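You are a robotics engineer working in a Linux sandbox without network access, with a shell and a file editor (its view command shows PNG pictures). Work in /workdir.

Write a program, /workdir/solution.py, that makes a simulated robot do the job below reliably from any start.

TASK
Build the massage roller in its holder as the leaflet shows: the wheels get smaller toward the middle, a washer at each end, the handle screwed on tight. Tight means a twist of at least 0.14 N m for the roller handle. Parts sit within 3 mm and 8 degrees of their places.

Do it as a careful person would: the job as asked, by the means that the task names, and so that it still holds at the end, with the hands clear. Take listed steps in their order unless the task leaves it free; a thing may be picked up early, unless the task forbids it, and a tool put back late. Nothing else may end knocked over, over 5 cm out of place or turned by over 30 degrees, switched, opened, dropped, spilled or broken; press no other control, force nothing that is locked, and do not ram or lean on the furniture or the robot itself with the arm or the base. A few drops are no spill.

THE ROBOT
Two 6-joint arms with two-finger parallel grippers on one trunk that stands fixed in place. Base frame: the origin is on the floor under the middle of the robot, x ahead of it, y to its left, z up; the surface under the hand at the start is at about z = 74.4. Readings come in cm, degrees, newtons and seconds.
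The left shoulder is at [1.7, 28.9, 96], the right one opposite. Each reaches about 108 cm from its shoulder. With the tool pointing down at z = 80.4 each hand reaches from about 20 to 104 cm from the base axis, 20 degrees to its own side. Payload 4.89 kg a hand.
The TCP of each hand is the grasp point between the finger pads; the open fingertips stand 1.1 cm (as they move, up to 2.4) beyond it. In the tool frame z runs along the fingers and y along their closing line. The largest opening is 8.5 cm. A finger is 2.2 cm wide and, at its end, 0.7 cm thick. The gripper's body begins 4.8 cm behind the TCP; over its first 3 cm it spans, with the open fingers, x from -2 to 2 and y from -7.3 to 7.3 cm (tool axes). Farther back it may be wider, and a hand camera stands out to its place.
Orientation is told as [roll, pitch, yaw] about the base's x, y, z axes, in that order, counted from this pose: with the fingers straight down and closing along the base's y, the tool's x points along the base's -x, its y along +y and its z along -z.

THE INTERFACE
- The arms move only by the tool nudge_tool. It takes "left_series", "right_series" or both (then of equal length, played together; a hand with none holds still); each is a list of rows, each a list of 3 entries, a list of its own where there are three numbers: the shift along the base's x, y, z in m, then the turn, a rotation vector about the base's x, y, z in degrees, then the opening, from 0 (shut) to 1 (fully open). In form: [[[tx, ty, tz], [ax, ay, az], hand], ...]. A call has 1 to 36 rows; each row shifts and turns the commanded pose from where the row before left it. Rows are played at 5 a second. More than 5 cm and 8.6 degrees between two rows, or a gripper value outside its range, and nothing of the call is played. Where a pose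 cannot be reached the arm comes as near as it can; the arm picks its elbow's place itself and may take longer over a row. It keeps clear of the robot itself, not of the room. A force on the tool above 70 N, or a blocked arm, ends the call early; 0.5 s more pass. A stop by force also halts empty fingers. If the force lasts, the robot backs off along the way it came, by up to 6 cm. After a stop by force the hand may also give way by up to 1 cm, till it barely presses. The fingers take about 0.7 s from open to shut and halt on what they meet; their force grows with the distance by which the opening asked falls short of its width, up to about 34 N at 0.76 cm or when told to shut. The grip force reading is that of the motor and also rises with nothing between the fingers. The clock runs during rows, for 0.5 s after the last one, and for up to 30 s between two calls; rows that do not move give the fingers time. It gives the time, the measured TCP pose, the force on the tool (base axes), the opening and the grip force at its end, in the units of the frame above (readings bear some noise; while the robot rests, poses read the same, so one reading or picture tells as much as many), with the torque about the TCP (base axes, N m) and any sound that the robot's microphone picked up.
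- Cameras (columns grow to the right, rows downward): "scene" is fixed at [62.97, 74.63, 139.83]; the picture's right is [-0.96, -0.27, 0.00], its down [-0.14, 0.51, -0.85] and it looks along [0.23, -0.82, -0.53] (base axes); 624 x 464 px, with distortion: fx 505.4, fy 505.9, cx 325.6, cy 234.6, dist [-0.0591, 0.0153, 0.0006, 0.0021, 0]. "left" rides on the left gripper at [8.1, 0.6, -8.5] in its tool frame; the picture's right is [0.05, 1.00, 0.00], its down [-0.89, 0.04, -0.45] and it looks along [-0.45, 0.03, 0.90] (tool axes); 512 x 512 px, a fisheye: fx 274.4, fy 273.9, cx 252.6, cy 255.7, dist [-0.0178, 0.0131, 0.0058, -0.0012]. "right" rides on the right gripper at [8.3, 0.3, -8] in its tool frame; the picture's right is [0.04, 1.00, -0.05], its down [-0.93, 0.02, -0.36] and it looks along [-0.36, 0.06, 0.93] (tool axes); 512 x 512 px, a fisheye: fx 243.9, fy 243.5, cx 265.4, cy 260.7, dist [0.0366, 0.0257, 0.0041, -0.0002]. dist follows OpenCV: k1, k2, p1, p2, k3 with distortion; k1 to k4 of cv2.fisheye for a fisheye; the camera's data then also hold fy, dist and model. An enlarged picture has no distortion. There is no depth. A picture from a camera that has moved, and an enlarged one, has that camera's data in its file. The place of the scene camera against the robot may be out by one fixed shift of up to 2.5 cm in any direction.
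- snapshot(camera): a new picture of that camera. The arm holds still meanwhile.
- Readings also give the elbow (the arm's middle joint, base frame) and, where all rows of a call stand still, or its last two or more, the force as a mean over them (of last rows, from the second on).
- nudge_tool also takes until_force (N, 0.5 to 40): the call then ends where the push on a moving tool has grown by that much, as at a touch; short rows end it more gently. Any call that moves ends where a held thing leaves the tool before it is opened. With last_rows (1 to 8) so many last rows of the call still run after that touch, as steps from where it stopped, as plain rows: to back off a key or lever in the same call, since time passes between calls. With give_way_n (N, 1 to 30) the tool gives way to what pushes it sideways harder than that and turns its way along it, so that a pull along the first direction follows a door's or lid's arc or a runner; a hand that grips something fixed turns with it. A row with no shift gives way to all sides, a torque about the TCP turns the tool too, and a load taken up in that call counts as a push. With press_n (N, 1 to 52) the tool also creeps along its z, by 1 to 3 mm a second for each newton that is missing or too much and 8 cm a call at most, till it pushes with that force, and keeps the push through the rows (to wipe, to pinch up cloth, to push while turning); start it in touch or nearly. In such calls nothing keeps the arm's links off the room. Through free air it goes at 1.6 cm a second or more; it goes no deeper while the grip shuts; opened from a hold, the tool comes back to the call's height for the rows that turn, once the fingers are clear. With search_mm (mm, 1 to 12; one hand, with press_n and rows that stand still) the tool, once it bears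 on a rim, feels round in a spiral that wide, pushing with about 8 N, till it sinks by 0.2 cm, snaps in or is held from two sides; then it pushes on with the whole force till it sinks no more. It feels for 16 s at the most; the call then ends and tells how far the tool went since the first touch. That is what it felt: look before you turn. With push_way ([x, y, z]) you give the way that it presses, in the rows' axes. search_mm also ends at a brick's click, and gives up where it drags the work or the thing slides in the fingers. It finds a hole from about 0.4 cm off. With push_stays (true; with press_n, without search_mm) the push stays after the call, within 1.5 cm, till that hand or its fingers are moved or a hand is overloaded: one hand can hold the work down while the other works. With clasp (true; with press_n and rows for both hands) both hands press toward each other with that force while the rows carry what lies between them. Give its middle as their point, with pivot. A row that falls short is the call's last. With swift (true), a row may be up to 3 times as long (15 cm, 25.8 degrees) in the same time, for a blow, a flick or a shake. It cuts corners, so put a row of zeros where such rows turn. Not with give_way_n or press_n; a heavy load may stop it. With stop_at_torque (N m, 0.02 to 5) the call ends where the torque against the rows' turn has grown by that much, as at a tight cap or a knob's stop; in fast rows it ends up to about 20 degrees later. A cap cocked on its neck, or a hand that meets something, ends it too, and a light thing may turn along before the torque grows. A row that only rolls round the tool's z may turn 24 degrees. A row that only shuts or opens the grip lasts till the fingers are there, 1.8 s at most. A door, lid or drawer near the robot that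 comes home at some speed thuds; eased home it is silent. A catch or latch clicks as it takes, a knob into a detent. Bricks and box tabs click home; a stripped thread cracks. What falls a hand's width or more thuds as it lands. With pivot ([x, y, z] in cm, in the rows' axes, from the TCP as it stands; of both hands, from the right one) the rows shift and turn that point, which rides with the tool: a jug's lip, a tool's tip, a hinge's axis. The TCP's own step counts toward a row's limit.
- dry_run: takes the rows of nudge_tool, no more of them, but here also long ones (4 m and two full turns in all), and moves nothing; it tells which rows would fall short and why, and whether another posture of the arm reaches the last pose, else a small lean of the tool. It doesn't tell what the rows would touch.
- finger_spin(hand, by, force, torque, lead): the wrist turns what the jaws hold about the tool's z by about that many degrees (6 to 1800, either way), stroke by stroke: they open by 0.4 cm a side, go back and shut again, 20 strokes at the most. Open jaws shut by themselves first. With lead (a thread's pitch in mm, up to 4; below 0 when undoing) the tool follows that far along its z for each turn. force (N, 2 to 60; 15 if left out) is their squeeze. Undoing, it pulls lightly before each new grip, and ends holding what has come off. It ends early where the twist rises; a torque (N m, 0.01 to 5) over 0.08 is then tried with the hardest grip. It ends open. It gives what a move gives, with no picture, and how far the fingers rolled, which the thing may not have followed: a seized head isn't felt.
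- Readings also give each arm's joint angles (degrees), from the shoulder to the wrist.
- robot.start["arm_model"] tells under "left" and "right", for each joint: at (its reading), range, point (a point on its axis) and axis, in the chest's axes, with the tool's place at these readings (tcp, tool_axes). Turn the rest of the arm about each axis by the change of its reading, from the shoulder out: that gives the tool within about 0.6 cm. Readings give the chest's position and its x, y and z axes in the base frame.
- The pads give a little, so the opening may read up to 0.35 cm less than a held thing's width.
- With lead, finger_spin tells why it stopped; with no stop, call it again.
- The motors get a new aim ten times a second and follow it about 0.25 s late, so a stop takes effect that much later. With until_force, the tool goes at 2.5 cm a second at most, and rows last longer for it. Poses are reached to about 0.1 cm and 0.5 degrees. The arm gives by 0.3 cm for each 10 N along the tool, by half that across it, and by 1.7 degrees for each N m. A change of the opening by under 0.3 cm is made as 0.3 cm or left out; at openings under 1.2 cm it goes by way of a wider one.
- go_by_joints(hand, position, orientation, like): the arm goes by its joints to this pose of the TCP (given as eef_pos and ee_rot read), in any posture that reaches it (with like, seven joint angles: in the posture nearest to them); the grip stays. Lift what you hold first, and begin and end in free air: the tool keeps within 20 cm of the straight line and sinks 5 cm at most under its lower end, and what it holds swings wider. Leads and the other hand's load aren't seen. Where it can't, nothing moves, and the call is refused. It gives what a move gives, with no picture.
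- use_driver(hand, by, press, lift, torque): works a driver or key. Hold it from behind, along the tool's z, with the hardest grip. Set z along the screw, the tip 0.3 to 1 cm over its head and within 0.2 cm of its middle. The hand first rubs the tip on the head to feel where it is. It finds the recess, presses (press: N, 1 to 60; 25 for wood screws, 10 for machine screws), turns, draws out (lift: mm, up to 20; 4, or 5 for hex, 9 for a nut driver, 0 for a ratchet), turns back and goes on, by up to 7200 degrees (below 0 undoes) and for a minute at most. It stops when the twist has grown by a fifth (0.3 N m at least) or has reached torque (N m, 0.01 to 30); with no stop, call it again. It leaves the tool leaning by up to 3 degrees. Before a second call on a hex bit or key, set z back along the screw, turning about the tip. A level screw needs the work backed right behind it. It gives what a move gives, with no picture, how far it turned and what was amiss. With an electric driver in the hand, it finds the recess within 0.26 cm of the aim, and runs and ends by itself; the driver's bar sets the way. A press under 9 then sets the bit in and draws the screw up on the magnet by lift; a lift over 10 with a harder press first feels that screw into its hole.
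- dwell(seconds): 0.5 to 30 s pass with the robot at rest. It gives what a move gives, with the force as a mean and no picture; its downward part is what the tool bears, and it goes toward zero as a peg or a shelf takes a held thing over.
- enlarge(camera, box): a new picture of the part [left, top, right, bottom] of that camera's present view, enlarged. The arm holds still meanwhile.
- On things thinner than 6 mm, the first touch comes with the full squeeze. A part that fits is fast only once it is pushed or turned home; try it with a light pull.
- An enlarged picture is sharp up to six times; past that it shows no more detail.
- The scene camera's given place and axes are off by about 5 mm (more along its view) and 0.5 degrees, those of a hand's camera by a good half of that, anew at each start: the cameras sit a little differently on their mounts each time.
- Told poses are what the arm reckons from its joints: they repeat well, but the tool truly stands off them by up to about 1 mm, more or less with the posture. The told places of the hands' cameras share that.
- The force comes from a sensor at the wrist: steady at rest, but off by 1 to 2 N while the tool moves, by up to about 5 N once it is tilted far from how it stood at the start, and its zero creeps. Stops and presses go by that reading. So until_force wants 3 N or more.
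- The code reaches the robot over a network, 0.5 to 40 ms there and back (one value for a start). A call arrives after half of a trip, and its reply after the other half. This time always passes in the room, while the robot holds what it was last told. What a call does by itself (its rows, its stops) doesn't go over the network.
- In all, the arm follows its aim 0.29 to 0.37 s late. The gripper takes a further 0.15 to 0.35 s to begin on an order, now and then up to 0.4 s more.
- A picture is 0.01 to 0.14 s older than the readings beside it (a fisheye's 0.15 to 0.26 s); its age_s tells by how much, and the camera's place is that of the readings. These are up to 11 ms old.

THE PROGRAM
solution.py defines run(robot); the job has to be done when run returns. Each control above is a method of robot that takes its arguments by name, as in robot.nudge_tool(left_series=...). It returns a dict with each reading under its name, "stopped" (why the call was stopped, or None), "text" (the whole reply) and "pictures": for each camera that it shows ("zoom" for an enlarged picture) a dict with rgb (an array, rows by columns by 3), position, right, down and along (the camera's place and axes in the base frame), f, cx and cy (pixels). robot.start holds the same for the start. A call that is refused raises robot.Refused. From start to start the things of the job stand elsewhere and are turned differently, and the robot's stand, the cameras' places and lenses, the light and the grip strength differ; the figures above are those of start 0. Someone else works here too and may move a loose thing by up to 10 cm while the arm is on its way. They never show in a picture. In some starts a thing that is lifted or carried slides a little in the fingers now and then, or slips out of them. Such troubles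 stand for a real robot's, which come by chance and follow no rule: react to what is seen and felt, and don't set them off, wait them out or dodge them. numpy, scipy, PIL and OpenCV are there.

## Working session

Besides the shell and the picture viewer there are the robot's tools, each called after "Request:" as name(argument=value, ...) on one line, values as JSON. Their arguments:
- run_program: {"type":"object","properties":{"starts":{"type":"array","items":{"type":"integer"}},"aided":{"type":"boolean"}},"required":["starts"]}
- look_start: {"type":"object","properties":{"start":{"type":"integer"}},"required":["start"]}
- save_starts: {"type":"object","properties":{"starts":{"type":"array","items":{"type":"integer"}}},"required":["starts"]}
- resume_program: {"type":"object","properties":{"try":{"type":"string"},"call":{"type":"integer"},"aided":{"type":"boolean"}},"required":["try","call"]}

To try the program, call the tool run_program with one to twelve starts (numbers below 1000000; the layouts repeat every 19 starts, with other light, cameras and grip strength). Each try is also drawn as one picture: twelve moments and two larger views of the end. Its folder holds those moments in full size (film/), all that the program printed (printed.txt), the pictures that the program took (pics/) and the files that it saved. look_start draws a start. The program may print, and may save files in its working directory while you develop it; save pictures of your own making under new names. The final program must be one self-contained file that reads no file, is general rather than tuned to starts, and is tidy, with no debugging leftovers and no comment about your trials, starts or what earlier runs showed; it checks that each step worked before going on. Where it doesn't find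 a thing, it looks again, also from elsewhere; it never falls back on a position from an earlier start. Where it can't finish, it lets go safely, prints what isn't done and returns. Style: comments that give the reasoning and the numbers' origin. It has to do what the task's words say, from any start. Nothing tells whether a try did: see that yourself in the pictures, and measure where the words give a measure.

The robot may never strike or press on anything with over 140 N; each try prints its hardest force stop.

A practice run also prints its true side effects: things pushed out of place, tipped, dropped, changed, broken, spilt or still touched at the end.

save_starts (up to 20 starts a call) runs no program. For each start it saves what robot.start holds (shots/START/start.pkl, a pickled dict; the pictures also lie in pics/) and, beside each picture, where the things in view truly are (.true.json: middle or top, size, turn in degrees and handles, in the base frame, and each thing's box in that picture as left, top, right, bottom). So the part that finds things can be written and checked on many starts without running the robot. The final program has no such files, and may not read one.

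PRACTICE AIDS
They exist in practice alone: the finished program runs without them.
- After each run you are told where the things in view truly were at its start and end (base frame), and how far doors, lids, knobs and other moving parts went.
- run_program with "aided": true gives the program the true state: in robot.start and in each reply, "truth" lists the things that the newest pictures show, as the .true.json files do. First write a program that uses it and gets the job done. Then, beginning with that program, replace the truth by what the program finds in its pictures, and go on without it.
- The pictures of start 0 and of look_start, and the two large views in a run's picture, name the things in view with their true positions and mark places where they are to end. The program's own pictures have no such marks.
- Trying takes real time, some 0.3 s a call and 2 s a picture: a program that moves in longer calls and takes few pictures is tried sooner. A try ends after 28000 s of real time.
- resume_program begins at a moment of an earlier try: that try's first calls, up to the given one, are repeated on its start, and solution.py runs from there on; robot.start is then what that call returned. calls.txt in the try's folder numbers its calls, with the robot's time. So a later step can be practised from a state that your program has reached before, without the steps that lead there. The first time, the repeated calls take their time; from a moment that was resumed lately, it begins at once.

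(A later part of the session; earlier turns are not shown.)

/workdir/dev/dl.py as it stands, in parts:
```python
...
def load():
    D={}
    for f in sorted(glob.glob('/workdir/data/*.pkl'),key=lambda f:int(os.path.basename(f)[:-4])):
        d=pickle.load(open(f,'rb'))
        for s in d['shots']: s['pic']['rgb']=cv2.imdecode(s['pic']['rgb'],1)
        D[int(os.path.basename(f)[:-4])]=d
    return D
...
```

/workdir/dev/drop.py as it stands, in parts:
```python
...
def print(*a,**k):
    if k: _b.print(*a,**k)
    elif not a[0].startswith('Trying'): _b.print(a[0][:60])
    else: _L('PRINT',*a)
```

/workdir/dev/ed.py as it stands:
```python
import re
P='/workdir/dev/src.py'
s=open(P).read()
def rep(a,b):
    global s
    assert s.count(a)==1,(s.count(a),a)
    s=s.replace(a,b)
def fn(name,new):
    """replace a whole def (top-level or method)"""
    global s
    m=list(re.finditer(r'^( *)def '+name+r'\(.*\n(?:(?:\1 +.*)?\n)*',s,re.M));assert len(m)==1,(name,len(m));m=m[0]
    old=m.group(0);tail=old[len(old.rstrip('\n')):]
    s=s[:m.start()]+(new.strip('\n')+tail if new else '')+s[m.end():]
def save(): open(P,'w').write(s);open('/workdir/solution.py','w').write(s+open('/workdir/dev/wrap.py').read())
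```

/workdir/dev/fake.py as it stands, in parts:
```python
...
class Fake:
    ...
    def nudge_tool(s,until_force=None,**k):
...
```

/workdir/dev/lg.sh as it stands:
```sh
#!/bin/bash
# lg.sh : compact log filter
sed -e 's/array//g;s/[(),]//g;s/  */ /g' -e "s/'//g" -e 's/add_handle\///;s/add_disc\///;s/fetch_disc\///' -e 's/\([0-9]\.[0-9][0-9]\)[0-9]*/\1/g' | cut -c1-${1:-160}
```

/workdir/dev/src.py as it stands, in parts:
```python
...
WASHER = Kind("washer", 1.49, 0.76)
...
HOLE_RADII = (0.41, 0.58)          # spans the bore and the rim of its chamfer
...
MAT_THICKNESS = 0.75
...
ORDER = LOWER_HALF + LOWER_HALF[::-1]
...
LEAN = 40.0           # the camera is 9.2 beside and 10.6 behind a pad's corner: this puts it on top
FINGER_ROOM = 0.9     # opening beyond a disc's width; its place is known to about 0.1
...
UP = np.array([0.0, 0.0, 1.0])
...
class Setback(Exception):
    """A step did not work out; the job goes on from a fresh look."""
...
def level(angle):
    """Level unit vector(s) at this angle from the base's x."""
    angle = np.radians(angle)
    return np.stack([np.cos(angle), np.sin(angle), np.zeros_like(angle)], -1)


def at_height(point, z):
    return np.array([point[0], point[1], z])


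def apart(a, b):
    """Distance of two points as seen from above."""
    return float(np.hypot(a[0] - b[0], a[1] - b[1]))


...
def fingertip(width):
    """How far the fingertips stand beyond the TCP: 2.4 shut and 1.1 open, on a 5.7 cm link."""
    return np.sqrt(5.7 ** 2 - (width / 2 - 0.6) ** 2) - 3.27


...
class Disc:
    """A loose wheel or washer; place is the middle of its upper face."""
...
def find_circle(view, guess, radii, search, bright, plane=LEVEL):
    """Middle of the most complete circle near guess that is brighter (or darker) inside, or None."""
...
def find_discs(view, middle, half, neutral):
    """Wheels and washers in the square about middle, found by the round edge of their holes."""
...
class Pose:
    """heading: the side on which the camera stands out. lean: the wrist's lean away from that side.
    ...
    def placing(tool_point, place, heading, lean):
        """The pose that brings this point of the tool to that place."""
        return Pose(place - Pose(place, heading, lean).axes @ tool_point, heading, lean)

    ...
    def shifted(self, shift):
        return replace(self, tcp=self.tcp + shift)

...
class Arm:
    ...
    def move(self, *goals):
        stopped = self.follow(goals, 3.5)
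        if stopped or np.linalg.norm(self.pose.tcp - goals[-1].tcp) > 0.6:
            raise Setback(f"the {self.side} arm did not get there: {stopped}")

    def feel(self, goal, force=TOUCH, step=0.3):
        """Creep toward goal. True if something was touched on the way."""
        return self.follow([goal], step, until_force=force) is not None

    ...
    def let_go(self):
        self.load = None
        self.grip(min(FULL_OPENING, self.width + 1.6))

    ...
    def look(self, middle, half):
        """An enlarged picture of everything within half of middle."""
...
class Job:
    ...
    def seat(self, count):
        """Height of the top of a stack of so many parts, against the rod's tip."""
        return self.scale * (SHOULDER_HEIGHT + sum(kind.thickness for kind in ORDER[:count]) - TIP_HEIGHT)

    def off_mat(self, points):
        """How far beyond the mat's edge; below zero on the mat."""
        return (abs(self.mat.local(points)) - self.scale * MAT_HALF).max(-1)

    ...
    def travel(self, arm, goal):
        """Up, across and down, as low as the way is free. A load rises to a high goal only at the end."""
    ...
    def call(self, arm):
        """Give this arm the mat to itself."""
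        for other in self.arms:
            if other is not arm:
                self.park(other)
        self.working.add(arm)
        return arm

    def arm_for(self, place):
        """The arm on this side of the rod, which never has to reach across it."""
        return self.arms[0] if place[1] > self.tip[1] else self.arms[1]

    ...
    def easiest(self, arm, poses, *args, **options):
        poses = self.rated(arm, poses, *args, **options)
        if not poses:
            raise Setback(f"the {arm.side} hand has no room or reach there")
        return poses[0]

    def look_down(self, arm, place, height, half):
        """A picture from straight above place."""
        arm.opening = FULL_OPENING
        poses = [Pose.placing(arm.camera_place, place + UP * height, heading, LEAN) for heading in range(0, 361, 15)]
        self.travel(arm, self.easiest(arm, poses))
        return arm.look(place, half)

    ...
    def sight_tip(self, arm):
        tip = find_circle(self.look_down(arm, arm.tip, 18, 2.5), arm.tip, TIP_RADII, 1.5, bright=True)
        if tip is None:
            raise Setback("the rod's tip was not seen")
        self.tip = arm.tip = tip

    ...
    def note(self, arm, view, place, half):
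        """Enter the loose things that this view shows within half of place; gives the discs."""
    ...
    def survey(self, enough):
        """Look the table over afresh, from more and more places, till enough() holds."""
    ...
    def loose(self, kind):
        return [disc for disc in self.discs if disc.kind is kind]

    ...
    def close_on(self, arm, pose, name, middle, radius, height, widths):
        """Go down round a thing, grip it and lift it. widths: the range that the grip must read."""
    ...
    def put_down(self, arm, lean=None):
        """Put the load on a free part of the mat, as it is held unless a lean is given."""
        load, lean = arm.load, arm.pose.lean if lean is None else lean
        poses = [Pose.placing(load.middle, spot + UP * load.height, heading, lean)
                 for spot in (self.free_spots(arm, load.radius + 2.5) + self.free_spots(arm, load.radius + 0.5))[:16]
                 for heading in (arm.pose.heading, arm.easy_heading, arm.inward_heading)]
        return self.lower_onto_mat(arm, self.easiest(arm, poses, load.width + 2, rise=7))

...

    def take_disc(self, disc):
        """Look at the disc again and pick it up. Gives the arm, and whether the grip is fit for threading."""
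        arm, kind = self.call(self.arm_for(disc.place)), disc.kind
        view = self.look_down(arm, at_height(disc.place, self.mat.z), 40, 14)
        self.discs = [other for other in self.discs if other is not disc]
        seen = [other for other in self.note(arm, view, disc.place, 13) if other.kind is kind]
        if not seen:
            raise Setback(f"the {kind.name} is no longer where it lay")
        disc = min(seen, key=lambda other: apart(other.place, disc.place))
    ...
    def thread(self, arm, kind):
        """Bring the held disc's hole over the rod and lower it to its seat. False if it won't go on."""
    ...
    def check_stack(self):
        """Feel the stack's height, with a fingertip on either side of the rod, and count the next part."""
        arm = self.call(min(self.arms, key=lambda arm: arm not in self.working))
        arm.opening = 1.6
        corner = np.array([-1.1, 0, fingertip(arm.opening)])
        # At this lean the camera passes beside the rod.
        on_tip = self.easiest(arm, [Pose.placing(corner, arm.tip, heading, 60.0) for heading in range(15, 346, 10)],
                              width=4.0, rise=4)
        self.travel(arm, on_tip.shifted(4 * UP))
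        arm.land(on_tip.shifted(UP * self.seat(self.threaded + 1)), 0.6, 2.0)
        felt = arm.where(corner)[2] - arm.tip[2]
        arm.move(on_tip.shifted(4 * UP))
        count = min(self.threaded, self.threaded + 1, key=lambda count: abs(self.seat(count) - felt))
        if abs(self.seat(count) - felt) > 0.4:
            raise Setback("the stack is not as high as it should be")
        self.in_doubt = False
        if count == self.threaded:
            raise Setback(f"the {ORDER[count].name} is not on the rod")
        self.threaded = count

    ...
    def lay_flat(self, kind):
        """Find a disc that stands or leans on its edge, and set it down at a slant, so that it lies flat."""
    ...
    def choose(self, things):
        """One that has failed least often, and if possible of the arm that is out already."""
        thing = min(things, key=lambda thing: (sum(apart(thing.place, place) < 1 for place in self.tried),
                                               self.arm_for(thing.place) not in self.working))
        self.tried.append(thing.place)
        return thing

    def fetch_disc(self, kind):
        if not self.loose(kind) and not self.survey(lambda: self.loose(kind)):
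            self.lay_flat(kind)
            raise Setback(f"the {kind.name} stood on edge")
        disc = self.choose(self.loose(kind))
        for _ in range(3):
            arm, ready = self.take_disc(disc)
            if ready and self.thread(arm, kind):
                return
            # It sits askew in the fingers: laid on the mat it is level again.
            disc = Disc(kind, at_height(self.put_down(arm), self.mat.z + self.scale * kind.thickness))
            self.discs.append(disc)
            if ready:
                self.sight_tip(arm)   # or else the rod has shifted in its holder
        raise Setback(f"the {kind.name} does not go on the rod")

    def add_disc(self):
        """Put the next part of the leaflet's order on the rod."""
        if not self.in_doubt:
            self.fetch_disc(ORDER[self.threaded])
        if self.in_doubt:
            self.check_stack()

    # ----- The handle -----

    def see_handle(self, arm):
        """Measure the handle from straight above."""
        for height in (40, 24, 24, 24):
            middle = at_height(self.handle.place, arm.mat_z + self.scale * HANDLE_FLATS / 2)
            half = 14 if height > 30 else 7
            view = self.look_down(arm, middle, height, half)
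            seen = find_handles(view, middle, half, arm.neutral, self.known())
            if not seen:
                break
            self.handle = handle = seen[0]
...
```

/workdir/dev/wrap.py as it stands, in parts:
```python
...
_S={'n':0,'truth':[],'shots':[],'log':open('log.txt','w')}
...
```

View /workdir/runs/016_start13/film.png

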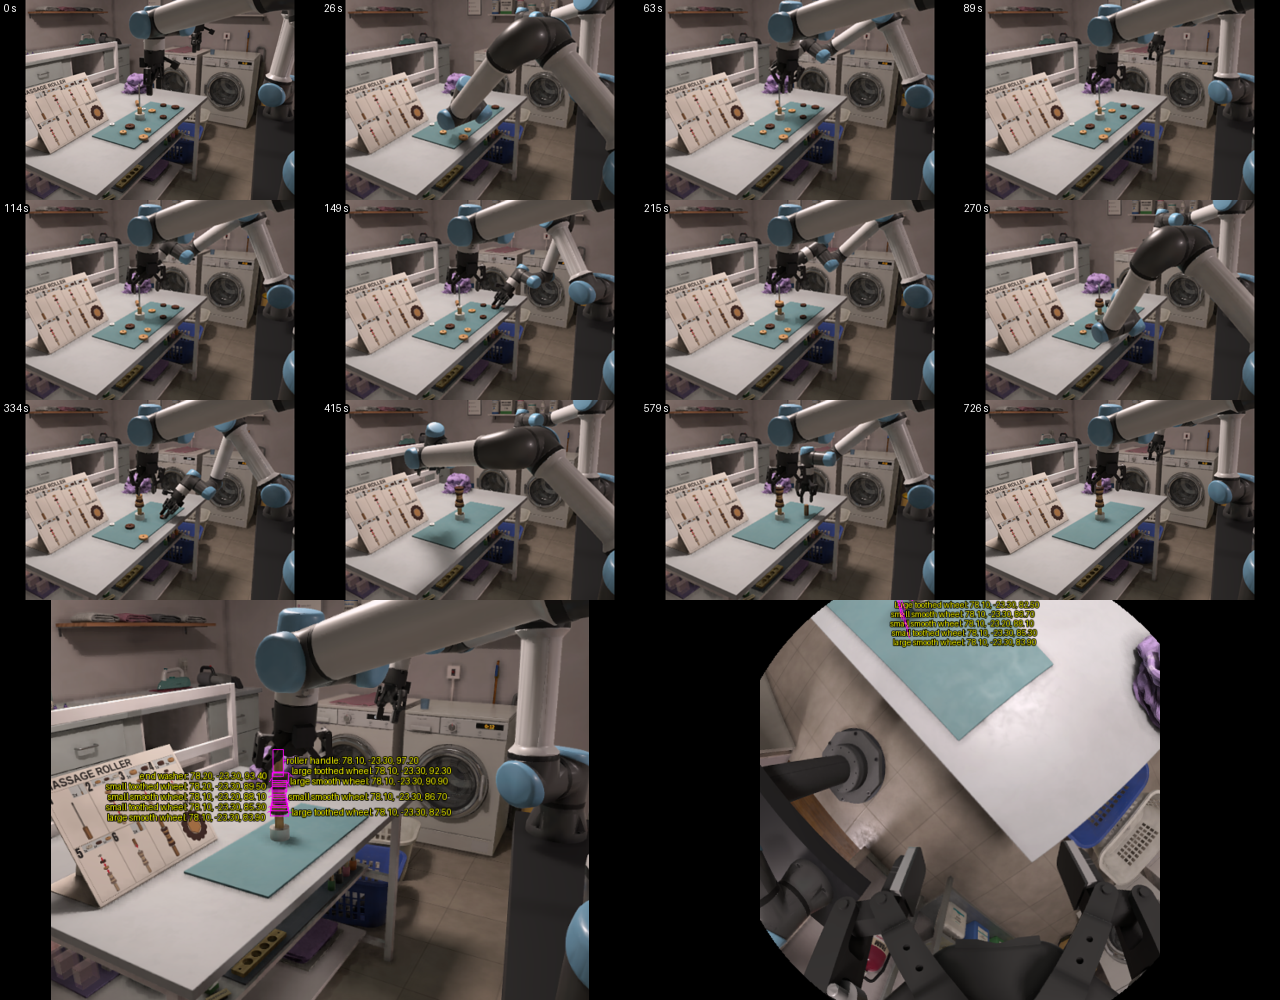

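```bash
cd /workdir; for s in 3 7 13 14 16 17; do echo "== $s"; grep "mount_handle/feel\|screw_handle" runs/016_start$s/log.txt | dev/lg.sh 150 | awk '{ $3=substr($3,length($3)-14); print }' | cut -c1-150 | grep -v "leave_handle\|let_go\|_handle/move\|_handle/grip"; done; cat runs/016_start13/printed.txt; ls runs/016_start13
```

```text
== 3
317 532.0 unt_handle/feel r [81.33 -11.02 101.27] [0.1 -0.2 -51.9] F [-0.5 -0.3 1.7] Tz 0.02 w 2.57 TOUCH
319 535.8 unt_handle/feel r [81.87 -10.56 100.68] [0.1 0.1 -51.9] F [-0.2 -0.3 1.1] Tz 0.0 w 2.57 TOUCH
320 601.6 rew_handle/spin r [81.94 -10.6 100.38] [-0.1 0.1 -142.5] F [-0.5 -0.5 -0.1] Tz 0.02 w 3.82 [fingers rolled: 990.0 strokes: 7]
321 670.9 rew_handle/spin r [81.86 -10.59 100.27] [-0.1 -0.1 3.6] F [-0.3 -0.7 0.3] Tz 0.0 w 3.86 STOP the twist at the wrist rose to the torque ask
322 672.3 olds_twist/grip r [81.86 -10.6 100.27] [0.0 -0.1 3.8] F [-0.5 -1.1 0.5] Tz 0.1 w 2.61
323 673.2 dle/holds_twist r [81.86 -10.6 100.27] [0.0 -0.1 3.4] F [-0.1 -1.0 0.4] Tz 0.4 w 2.61
== 7
317 536.6 unt_handle/feel l [79.71 1.11 99.14] [0.2 -0.5 11.5] F [0.7 -0.3 0.7] Tz 0.0 w 2.48 TOUCH
319 540.7 unt_handle/feel l [79.43 1.81 98.44] [0.0 0.1 11.7] F [0.4 -0.3 0.6] Tz 0.0 w 2.48 TOUCH
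320 607.3 rew_handle/spin l [79.52 1.8 98.24] [-0.3 -0.1 -168.1] F [0.7 -0.4 -0.6] Tz -0.01 w 3.75 [fingers rolled: 1080.0 strokes: 7]
321 644.4 rew_handle/spin l [79.46 1.77 98.13] [0.1 0.4 -78.5] F [0.5 0.1 -0.7] Tz 0.0 w 3.68 STOP the twist at the wrist rose to the torque asked f
322 646.1 olds_twist/grip l [79.46 1.77 98.13] [0.1 0.4 -78.2] F [0.8 0.1 -0.3] Tz 0.21 w 2.55
323 647.0 dle/holds_twist l [79.46 1.78 98.13] [0.1 0.4 -78.7] F [0.4 -0.3 -0.2] Tz 0.57 w 2.55
== 13
356 595.5 unt_handle/feel r [77.55 -23.69 98.84] [0.3 -0.1 -49.9] F [-0.4 -0.2 0.8] Tz 0.01 w 2.44 TOUCH
358 599.4 unt_handle/feel r [78.05 -23.19 98.2] [-0.1 0.1 -49.9] F [-0.6 -0.1 0.2] Tz 0.01 w 2.44 TOUCH
359 664.0 rew_handle/spin r [78.07 -23.23 97.94] [0.3 -0.8 -149.3] F [-0.1 -0.4 -0.4] Tz 0.0 w 3.61 [fingers rolled: 1000.0 strokes: 7]
360 711.4 rew_handle/spin r [78.1 -23.17 97.84] [-0.4 1.0 3.1] F [0.1 -0.1 -0.2] Tz -0.02 w 3.63 STOP the twist at the wrist rose to the torque aske
361 712.9 olds_twist/grip r [78.1 -23.17 97.85] [-0.4 1.0 3.1] F [-0.1 -0.2 0.1] Tz -0.01 w 2.69
362 713.8 dle/holds_twist r [78.1 -23.18 97.85] [-0.4 1.0 2.1] F [0.2 -0.6 0.0] Tz 0.0 w 2.69
363 714.6 dle/holds_twist r [78.11 -23.18 97.85] [-0.4 1.0 1.1] F [0.2 -0.2 -0.1] Tz 0.01 w 2.69
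364 715.5 dle/holds_twist r [78.11 -23.18 97.85] [-0.4 1.0 0.5] F [0.0 -0.2 -0.3] Tz 0.34 w 2.69
== 14
324 550.3 unt_handle/feel r [76.0 -17.43 101.18] [-0.2 -0.1 -49.9] F [-0.3 0.0 0.6] Tz -0.01 w 2.56 TOUCH
326 553.2 unt_handle/feel r [76.47 -17.0 101.14] [-0.3 -0.1 -49.4] F [-0.1 -0.5 -0.1] Tz -0.01 w 2.56 TOUCH
328 557.1 unt_handle/feel r [76.55 -16.96 100.44] [-0.1 -0.2 -49.8] F [-0.6 -0.6 1.0] Tz 0.02 w 2.56 TOUCH
329 622.9 rew_handle/spin r [76.46 -16.97 100.2] [-0.2 -0.6 -139.2] F [0.0 0.0 -0.1] Tz -0.01 w 3.84 [fingers rolled: 990.0 strokes: 7]
330 659.5 rew_handle/spin r [76.52 -17.0 100.14] [-0.4 0.5 -45.9] F [-0.4 0.1 -0.1] Tz -0.02 w 3.88 STOP the twist at the wrist rose to the torque a
331 661.1 olds_twist/grip r [76.52 -17.0 100.15] [-0.3 0.5 -45.7] F [-0.7 -0.5 0.2] Tz 0.07 w 2.64
332 661.9 dle/holds_twist r [76.51 -17.0 100.15] [-0.3 0.5 -46.3] F [-0.8 -0.4 0.0] Tz 0.48 w 2.64
== 16
367 634.5 unt_handle/feel l [79.6 3.79 100.55] [-0.2 0.0 9.3] F [-0.7 -0.2 0.5] Tz -0.01 w 2.58 TOUCH
369 638.5 unt_handle/feel l [79.38 4.49 99.75] [-0.1 0.0 9.8] F [-0.2 -1.1 0.7] Tz -0.02 w 2.58 TOUCH
370 707.3 rew_handle/spin l [79.39 4.53 99.4] [0.1 0.0 -169.6] F [-0.6 -0.7 0.0] Tz -0.03 w 3.84 [fingers rolled: 1080.0 strokes: 7]
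371 740.4 rew_handle/spin l [79.3 4.58 99.46] [-0.2 -0.1 -29.8] F [-0.5 -0.7 -0.2] Tz -0.02 w 3.84 STOP the twist at the wrist rose to the torque as
372 741.9 olds_twist/grip l [79.3 4.58 99.47] [-0.2 -0.1 -29.8] F [-0.6 -0.6 -0.5] Tz -0.02 w 2.58
373 742.8 dle/holds_twist l [79.3 4.58 99.47] [-0.1 -0.1 -30.8] F [0.0 -0.4 -0.3] Tz -0.02 w 2.58
374 743.7 dle/holds_twist l [79.29 4.57 99.47] [-0.1 -0.1 -32.0] F [-0.7 -0.8 -0.7] Tz 0.08 w 2.58
375 744.6 dle/holds_twist l [79.29 4.56 99.47] [-0.1 -0.1 -32.8] F [-0.5 -0.8 -0.6] Tz 0.22 w 2.58
== 17
331 569.0 unt_handle/feel r [78.53 -12.67 100.35] [-0.1 -0.1 -50.3] F [-0.3 0.1 0.7] Tz 0.01 w 2.48 TOUCH
333 573.0 unt_handle/feel r [79.08 -12.31 99.77] [-0.1 -0.1 -50.3] F [-0.3 0.1 0.1] Tz 0.01 w 2.48 TOUCH
334 638.7 rew_handle/spin r [79.1 -12.26 99.53] [-0.6 -0.3 -140.3] F [-0.4 0.2 -0.5] Tz 0.0 w 3.76 [fingers rolled: 990.0 strokes: 7]
335 708.1 rew_handle/spin r [79.24 -12.36 99.32] [0.4 1.4 2.0] F [-0.4 0.4 0.0] Tz 0.01 w 3.68 STOP the twist at the wrist rose to the torque asked
336 709.6 olds_twist/grip r [79.24 -12.35 99.33] [0.4 1.4 2.2] F [-0.2 0.8 -0.1] Tz 0.07 w 2.52
337 710.5 dle/holds_twist r [79.23 -12.32 99.33] [0.3 1.4 1.4] F [-0.5 1.4 -0.5] Tz 0.46 w 2.52
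Trying again: the handle has been moved.
The roller is built and its handle is tight.
calls.txt
film
film.png
log.txt
pics
printed.txt
shots.pkl
solution.py
```

```bash
cd /workdir; tail -8 runs/016_start16/calls.txt | cut -c1-120; cat > solution.py <<'E'
import numpy as np
def run(robot):
    r=robot.start;sd='left' if r['left_gripper_width']<r['right_gripper_width'] else 'right'
    def mv(a,op=0):
        r=robot.nudge_tool(**{sd+'_series':[[[0,0,0],[0,0,a],op],[[0,0,0],[0,0,0],op]]})
        return (r[sd+'_ee_rot'][2],r[sd+'_ft_torque'][2])
    print(r[sd+'_ee_rot'][2],r[sd+'_ft_torque'][2])
    print([mv(1.5) for _ in range(16)])
    print([mv(-1.5) for _ in range(17)])
E
```

```text
373 742.8 s nudge_tool
374 743.7 s nudge_tool
375 744.6 s nudge_tool
376 746.1 s nudge_tool
377 747.8 s nudge_tool
378 749.4 s nudge_tool
379 750.3 s nudge_tool
380 756.2 s nudge_tool
```

Request:
resume_program(try="016_start16", call=375, aided=true)

```text
start 16: the program ran to its end; ended at 781 s after 33 calls; force stops 0; side effects: roller handle is still touched; picture: runs/017_start16/film.png
truly, at the start (base frame, cm): end washer middle [83.3, 20.8, 74.4], turned 134.0 degrees; large toothed wheel middle [74.9, 18.8, 74.7], turned 118.0 degrees; large smooth wheel middle [70.2, -20.5, 74.7], turned -33.0 degrees; small toothed wheel middle [71.8, 26.5, 74.7], turned -79.0 degrees; small smooth wheel middle [69.8, 9.9, 74.7], turned -72.0 degrees; small smooth wheel middle [70.5, -13.0, 74.7], turned 143.0 degrees; small toothed wheel middle [79.0, -22.1, 74.7], turned 67.0 degrees; large smooth wheel middle [65.5, 22.3, 74.7], turned -24.0 degrees; large toothed wheel middle [76.7, -11.7, 74.7], turned 10.0 degrees; end washer middle [88.5, -9.6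, 74.4], turned -133.0 degrees; roller handle middle [93.1, -13.8, 75.1], turned 7.0 degrees; roller axle middle [79.4, 4.4, 85.3], turned -83.0 degrees; roller work board middle [76.4, 4.1, 75.4], turned -83.0 degrees
truly, at the end (base frame, cm): end washer middle [79.4, 4.4, 94.4], turned 137.0 degrees; large toothed wheel middle [79.4, 4.4, 93.3], turned 114.0 degrees; large smooth wheel middle [79.4, 4.4, 91.8], turned -21.0 degrees; small toothed wheel middle [79.4, 4.4, 85.8], turned -72.0 degrees; small smooth wheel middle [79.4, 4.4, 87.3], turned -68.0 degrees; small smooth wheel middle [79.4, 4.4, 88.8], turned 146.0 degrees; small toothed wheel middle [79.4, 4.4, 90.3], turned 69.0 degrees; large smooth wheel middle [79.4, 4.5, 84.4], turned -27.0 degrees; large toothed wheel middle [79.4, 4.5, 82.9], turned 14.0 degrees; end washer middle [79.4, 4.4, 81.7], turned -126.0 degrees; roller handle middle [79.4, 4.4, 98.6], turned 176.0 degrees; roller axle middle [79.4, 4.4, 85.3], turned -87.0 degrees; roller work board middle [76.4, 4.1, 75.4], turned -83.0 degrees; massage roller leaflet middle [103.8, 35.1, 86.4], turned -93.0 degrees
-32.8 0.22
[(-31.8, -0.04), (-30.4, -0.01), (-28.9, -0.02), (-27.4, -0.01), (-26.0, -0.05), (-24.9, -0.25), (-23.3, -0.28), (-21.7, -0.28), (-20.5, -0.28), (-18.8, -0.26), (-17.1, -0.24), (-15.9, -0.22), (-14.2, -0.21), (-12.8, -0.22), (-11.0, -0.19), (-9.8, -0.18)]
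[(-10.8, -0.03), (-12.4, -0.01), (-13.9, -0.01), (-15.5, -0.02), (-16.8, 0.1), (-18.1, 0.11), (-19.8, 0.13), (-20.9, 0.16), (-22.3, 0.15), (-24.1, 0.18), (-25.6, 0.2), (-26.8, 0.19), (-28.4, 0.21), (-30.0, 0.23), (-31.3, 0.23), (-32.9, 0.22), (-34.2, 0.45)]
```

```bash
cd /workdir/dev; python - <<'E'
from ed import *
fn('take_disc','''
    def see_disc(self, arm, disc):
        """Find the disc again from straight above, in a picture wide enough for it to have been moved."""
        view = self.look_down(arm, at_height(disc.place, self.mat.z), 40, 14)
        self.discs = [other for other in self.discs if other is not disc]
        seen = [other for other in self.note(arm, view, disc.place, 13) if other.kind is disc.kind]
        if not seen:
            raise Setback(f"the {disc.kind.name} is no longer where it lay")
        return min(seen, key=lambda other: apart(other.place, disc.place))

    def take_disc(self, arm, disc, ground):
        """Pick the disc up from ground of this height."""
        kind = disc.kind
        radius, thickness = self.scale * kind.radius, self.scale * kind.thickness
        # The pads' lowest corners go level with the disc's middle, just clear of the ground.
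        corner = np.array([-1.0, 0, fingertip(2 * radius)])
        gap = 0.17 if kind is WASHER else 0.27
        width = 2 * radius + FINGER_ROOM
        poses = [Pose.placing(corner, at_height(disc.place, ground + gap), heading, lean)
                 for heading in range(-30, 391, 6) for lean in (LEAN, 55.0, 65.0, 20.0)]
        pose = self.easiest(arm, poses, width, but=disc, rise=6)
        arm.opening = width
        self.travel(arm, pose.shifted(4 * UP))
        face = at_height(disc.place, ground + thickness)
        hole = find_circle(arm.look(face, 3), face, HOLE_RADII, 0.6, bright=False)
        if hole is None:
            raise Setback(f"the {kind.name} is no longer under the hand")
        self.discs = [other for other in self.discs if other is not disc]
        # Between teeth the grip reads up to 0.5 less than the diameter.
        self.close_on(arm, pose.shifted(hole - face), kind.name, hole - UP * thickness / 2, radius,
                      thickness / 2, (2 * radius - 0.65, 2 * radius + 0.25))
''')
fn('fetch_disc','''
    def fetch_disc(self, kind):
        if not self.loose(kind) and not self.survey(lambda: self.loose(kind)):
            self.lay_flat(kind)
            raise Setback(f"the {kind.name} stood on edge")
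        disc = self.choose(self.loose(kind))
        for _ in range(3):
            arm = self.call(self.arm_for(disc.place))
            disc = self.see_disc(arm, disc)
            # With its middle past the mat's edge a disc lies on the table, or leans on that edge.
            beyond = self.off_mat(disc.place) / (self.scale * kind.radius)
            self.take_disc(arm, disc, arm.mat_z - self.scale * MAT_THICKNESS * np.interp(beyond, [0, 0.8], [0, 1]))
            ready = arm.pose.lean > LEAN - 3 and arm.pose.lean < LEAN + 3 and not -0.05 < beyond < 1.1
            if ready and self.thread(arm, kind):
                return
            # It sits askew in the fingers: laid on the mat it is level again.
            disc = Disc(kind, at_height(self.put_down(arm), self.mat.z + self.scale * kind.thickness))
            self.discs.append(disc)
            if ready:
                self.sight_tip(arm)   # or else the rod has shifted in its holder
        raise Setback(f"the {kind.name} does not go on the rod")

    def clear_stack(self, kind):
        """A part that slipped over the stack may lie on top of it, beside the rod: take it off."""
        arm = self.arm_at_work()
        ground = arm.tip[2] + self.seat(self.threaded)
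        top = at_height(arm.tip, ground + self.scale * kind.thickness)
        for disc in find_discs(self.look_down(arm, arm.tip, 18, 6), top, 4, arm.neutral):
            # Whatever lies lower down is hidden within the rim of the top part.
            if self.threaded and 1.2 < apart(disc.place, top) < ORDER[self.threaded - 1].radius:
                self.in_doubt = False
                self.take_disc(arm, Disc(kind, disc.place), ground)
                raise Setback(f"the {kind.name} lay beside the rod")
'''.replace("arm.pose.lean > LEAN - 3 and arm.pose.lean < LEAN + 3","abs(arm.pose.lean - LEAN) < 3"))
fn('add_disc','''
    def add_disc(self):
        """Put the next part of the leaflet's order on the rod."""
        if self.in_doubt:
            self.clear_stack(ORDER[self.threaded])
        else:
            self.fetch_disc(ORDER[self.threaded])
        if self.in_doubt:
            self.check_stack()
''')
rep('''        arm = self.call(min(self.arms, key=lambda arm: arm not in self.working))
''','''        arm = self.arm_at_work()
''')
rep('''    def arm_for(self, place):''','''    def arm_at_work(self):
        return self.call(min(self.arms, key=lambda arm: arm not in self.working))

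    def arm_for(self, place):''')
save()
E
cat > drop2.py <<'E'

# dev: lay the last washer on the stack beside the rod
_th=Job.thread
def _drop(j,arm,kind):
    if j.threaded==9 and not _S.get('d'):
        _S['d']=1
        p=j.easiest(arm,[Pose.placing(arm.load.middle,arm.tip+2.2*UP-7*level(h),h,LEAN) for h in range(-15,376,10)],arm.width);way=-level(p.heading);j.travel(arm,p);p=p.shifted((2.1-7)*way);arm.move(p)
        arm.feel(p.shifted(-6*UP));arm.let_go();arm.move(p)
        j.in_doubt=True
        raise Setback('dropped')
    return _th(j,arm,kind)
Job.thread=_drop
E
cat drop2.py >> ../solution.py; OMP_NUM_THREADS=1 timeout 500 python fake.py 29 45
```

```text
13 runs 0 fail; calls [312. 334. 359.] cpu 3.717702865600586
```

Request:
run_program(starts=[38,46], aided=true)

```text
start 38: the program ran to its end; ended at 752 s after 396 calls; force stops 0; side effects: none; picture: runs/018_start38/film.png
truly, at the start (base frame, cm): end washer middle [87.9, 10.4, 75.5], turned 67.0 degrees; large toothed wheel middle [80.5, 9.7, 75.9], turned -152.0 degrees; large smooth wheel middle [65.3, -23.0, 75.9], turned -104.0 degrees; small toothed wheel middle [72.3, 10.6, 75.9], turned 4.0 degrees; small smooth wheel middle [68.0, -17.2, 75.9], turned -49.0 degrees; small smooth wheel middle [82.6, 18.6, 75.9], turned -64.0 degrees; small toothed wheel middle [81.0, -27.2, 75.9], turned 132.0 degrees; large smooth wheel middle [78.6, -12.5, 75.9], turned 132.0 degrees; large toothed wheel middle [73.5, 23.6, 75.9], turned -170.0 degrees; end washer middle [93.0, -15.9, 74.8], turned 136.0 degrees; roller handle middle [88.9, -25.2, 76.4], turned -14.0 degrees; roller axle middle [81.3, -3.1, 86.1], turned -94.0 degrees; roller work board middle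 [78.4, -2.9, 76.5], turned -94.0 degrees
truly, at the end (base frame, cm): end washer middle [81.3, -3.1, 94.9], turned 69.0 degrees; large toothed wheel middle [81.3, -3.1, 93.8], turned -159.0 degrees; large smooth wheel middle [81.3, -3.1, 85.2], turned -101.0 degrees; small toothed wheel middle [81.3, -3.1, 90.9], turned 9.0 degrees; small smooth wheel middle [81.2, -3.1, 88.0], turned -43.0 degrees; small smooth wheel middle [81.3, -3.1, 89.5], turned -66.0 degrees; small toothed wheel middle [81.3, -3.2, 86.6], turned 137.0 degrees; large smooth wheel middle [81.3, -3.1, 92.4], turned 135.0 degrees; large toothed wheel middle [81.2, -3.2, 83.7], turned -155.0 degrees; end washer middle [81.2, -3.1, 82.6], turned 156.0 degrees; roller handle middle [81.3, -3.1, 98.9], turned 10.0 degrees
Trying again: the large smooth wheel is no longer under the hand.
Trying again: dropped.
Trying again: the washer lay beside the rod.
The roller is built and its handle is tight.

start 46: the program ran to its end; ended at 719 s after 375 calls; force stops 0; side effects: none; picture: runs/018_start46/film.png
truly, at the start (base frame, cm): end washer middle [86.1, 5.8, 74.6], turned 120.0 degrees; large toothed wheel middle [73.5, -34.2, 74.9], turned 78.0 degrees; large smooth wheel middle [68.0, 11.3, 74.9], turned 169.0 degrees; small toothed wheel middle [68.0, -22.7, 74.9], turned -102.0 degrees; small smooth wheel middle [80.9, 11.1, 74.9], turned 61.0 degrees; small smooth wheel middle [65.1, -1.1, 74.9], turned -15.0 degrees; small toothed wheel middle [82.5, -32.9, 74.9], turned -22.0 degrees; large smooth wheel middle [77.6, -28.7, 74.9], turned 105.0 degrees; large toothed wheel middle [83.0, -2.7, 74.9], turned -35.0 degrees; end washer middle [86.7, -28.0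, 74.6], turned 23.0 degrees; roller handle middle [88.6, -31.7, 75.4], turned 3.0 degrees; roller axle middle [79.9, -11.2, 85.0], turned -89.0 degrees; massage roller leaflet middle [102.4, 21.3, 86.7], turned -92.0 degrees; roller work board middle [77.1, -11.3, 75.5], turned -89.0 degrees
truly, at the end (base frame, cm): end washer middle [80.0, -11.3, 93.7], turned 117.0 degrees; large toothed wheel middle [80.0, -11.3, 82.7], turned 79.0 degrees; large smooth wheel middle [80.0, -11.3, 91.2], turned 167.0 degrees; small toothed wheel middle [79.9, -11.3, 85.5], turned -102.0 degrees; small smooth wheel middle [80.0, -11.3, 88.3], turned 64.0 degrees; small smooth wheel middle [80.0, -11.2, 86.9], turned -26.0 degrees; small toothed wheel middle [80.0, -11.3, 89.7], turned -26.0 degrees; large smooth wheel middle [80.0, -11.3, 84.1], turned 109.0 degrees; large toothed wheel middle [80.0, -11.3, 92.6], turned -36.0 degrees; end washer middle [80.0, -11.3, 81.6], turned 13.0 degrees; roller handle middle [79.9, -11.3, 97.6], turned 97.0 degrees
Trying again: dropped.
Trying again: the washer lay beside the rod.
The roller is built and its handle is tight.
```

```bash
cd /workdir; cat dev/src.py dev/wrap.py > solution.py
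```

```text
(no output)
```

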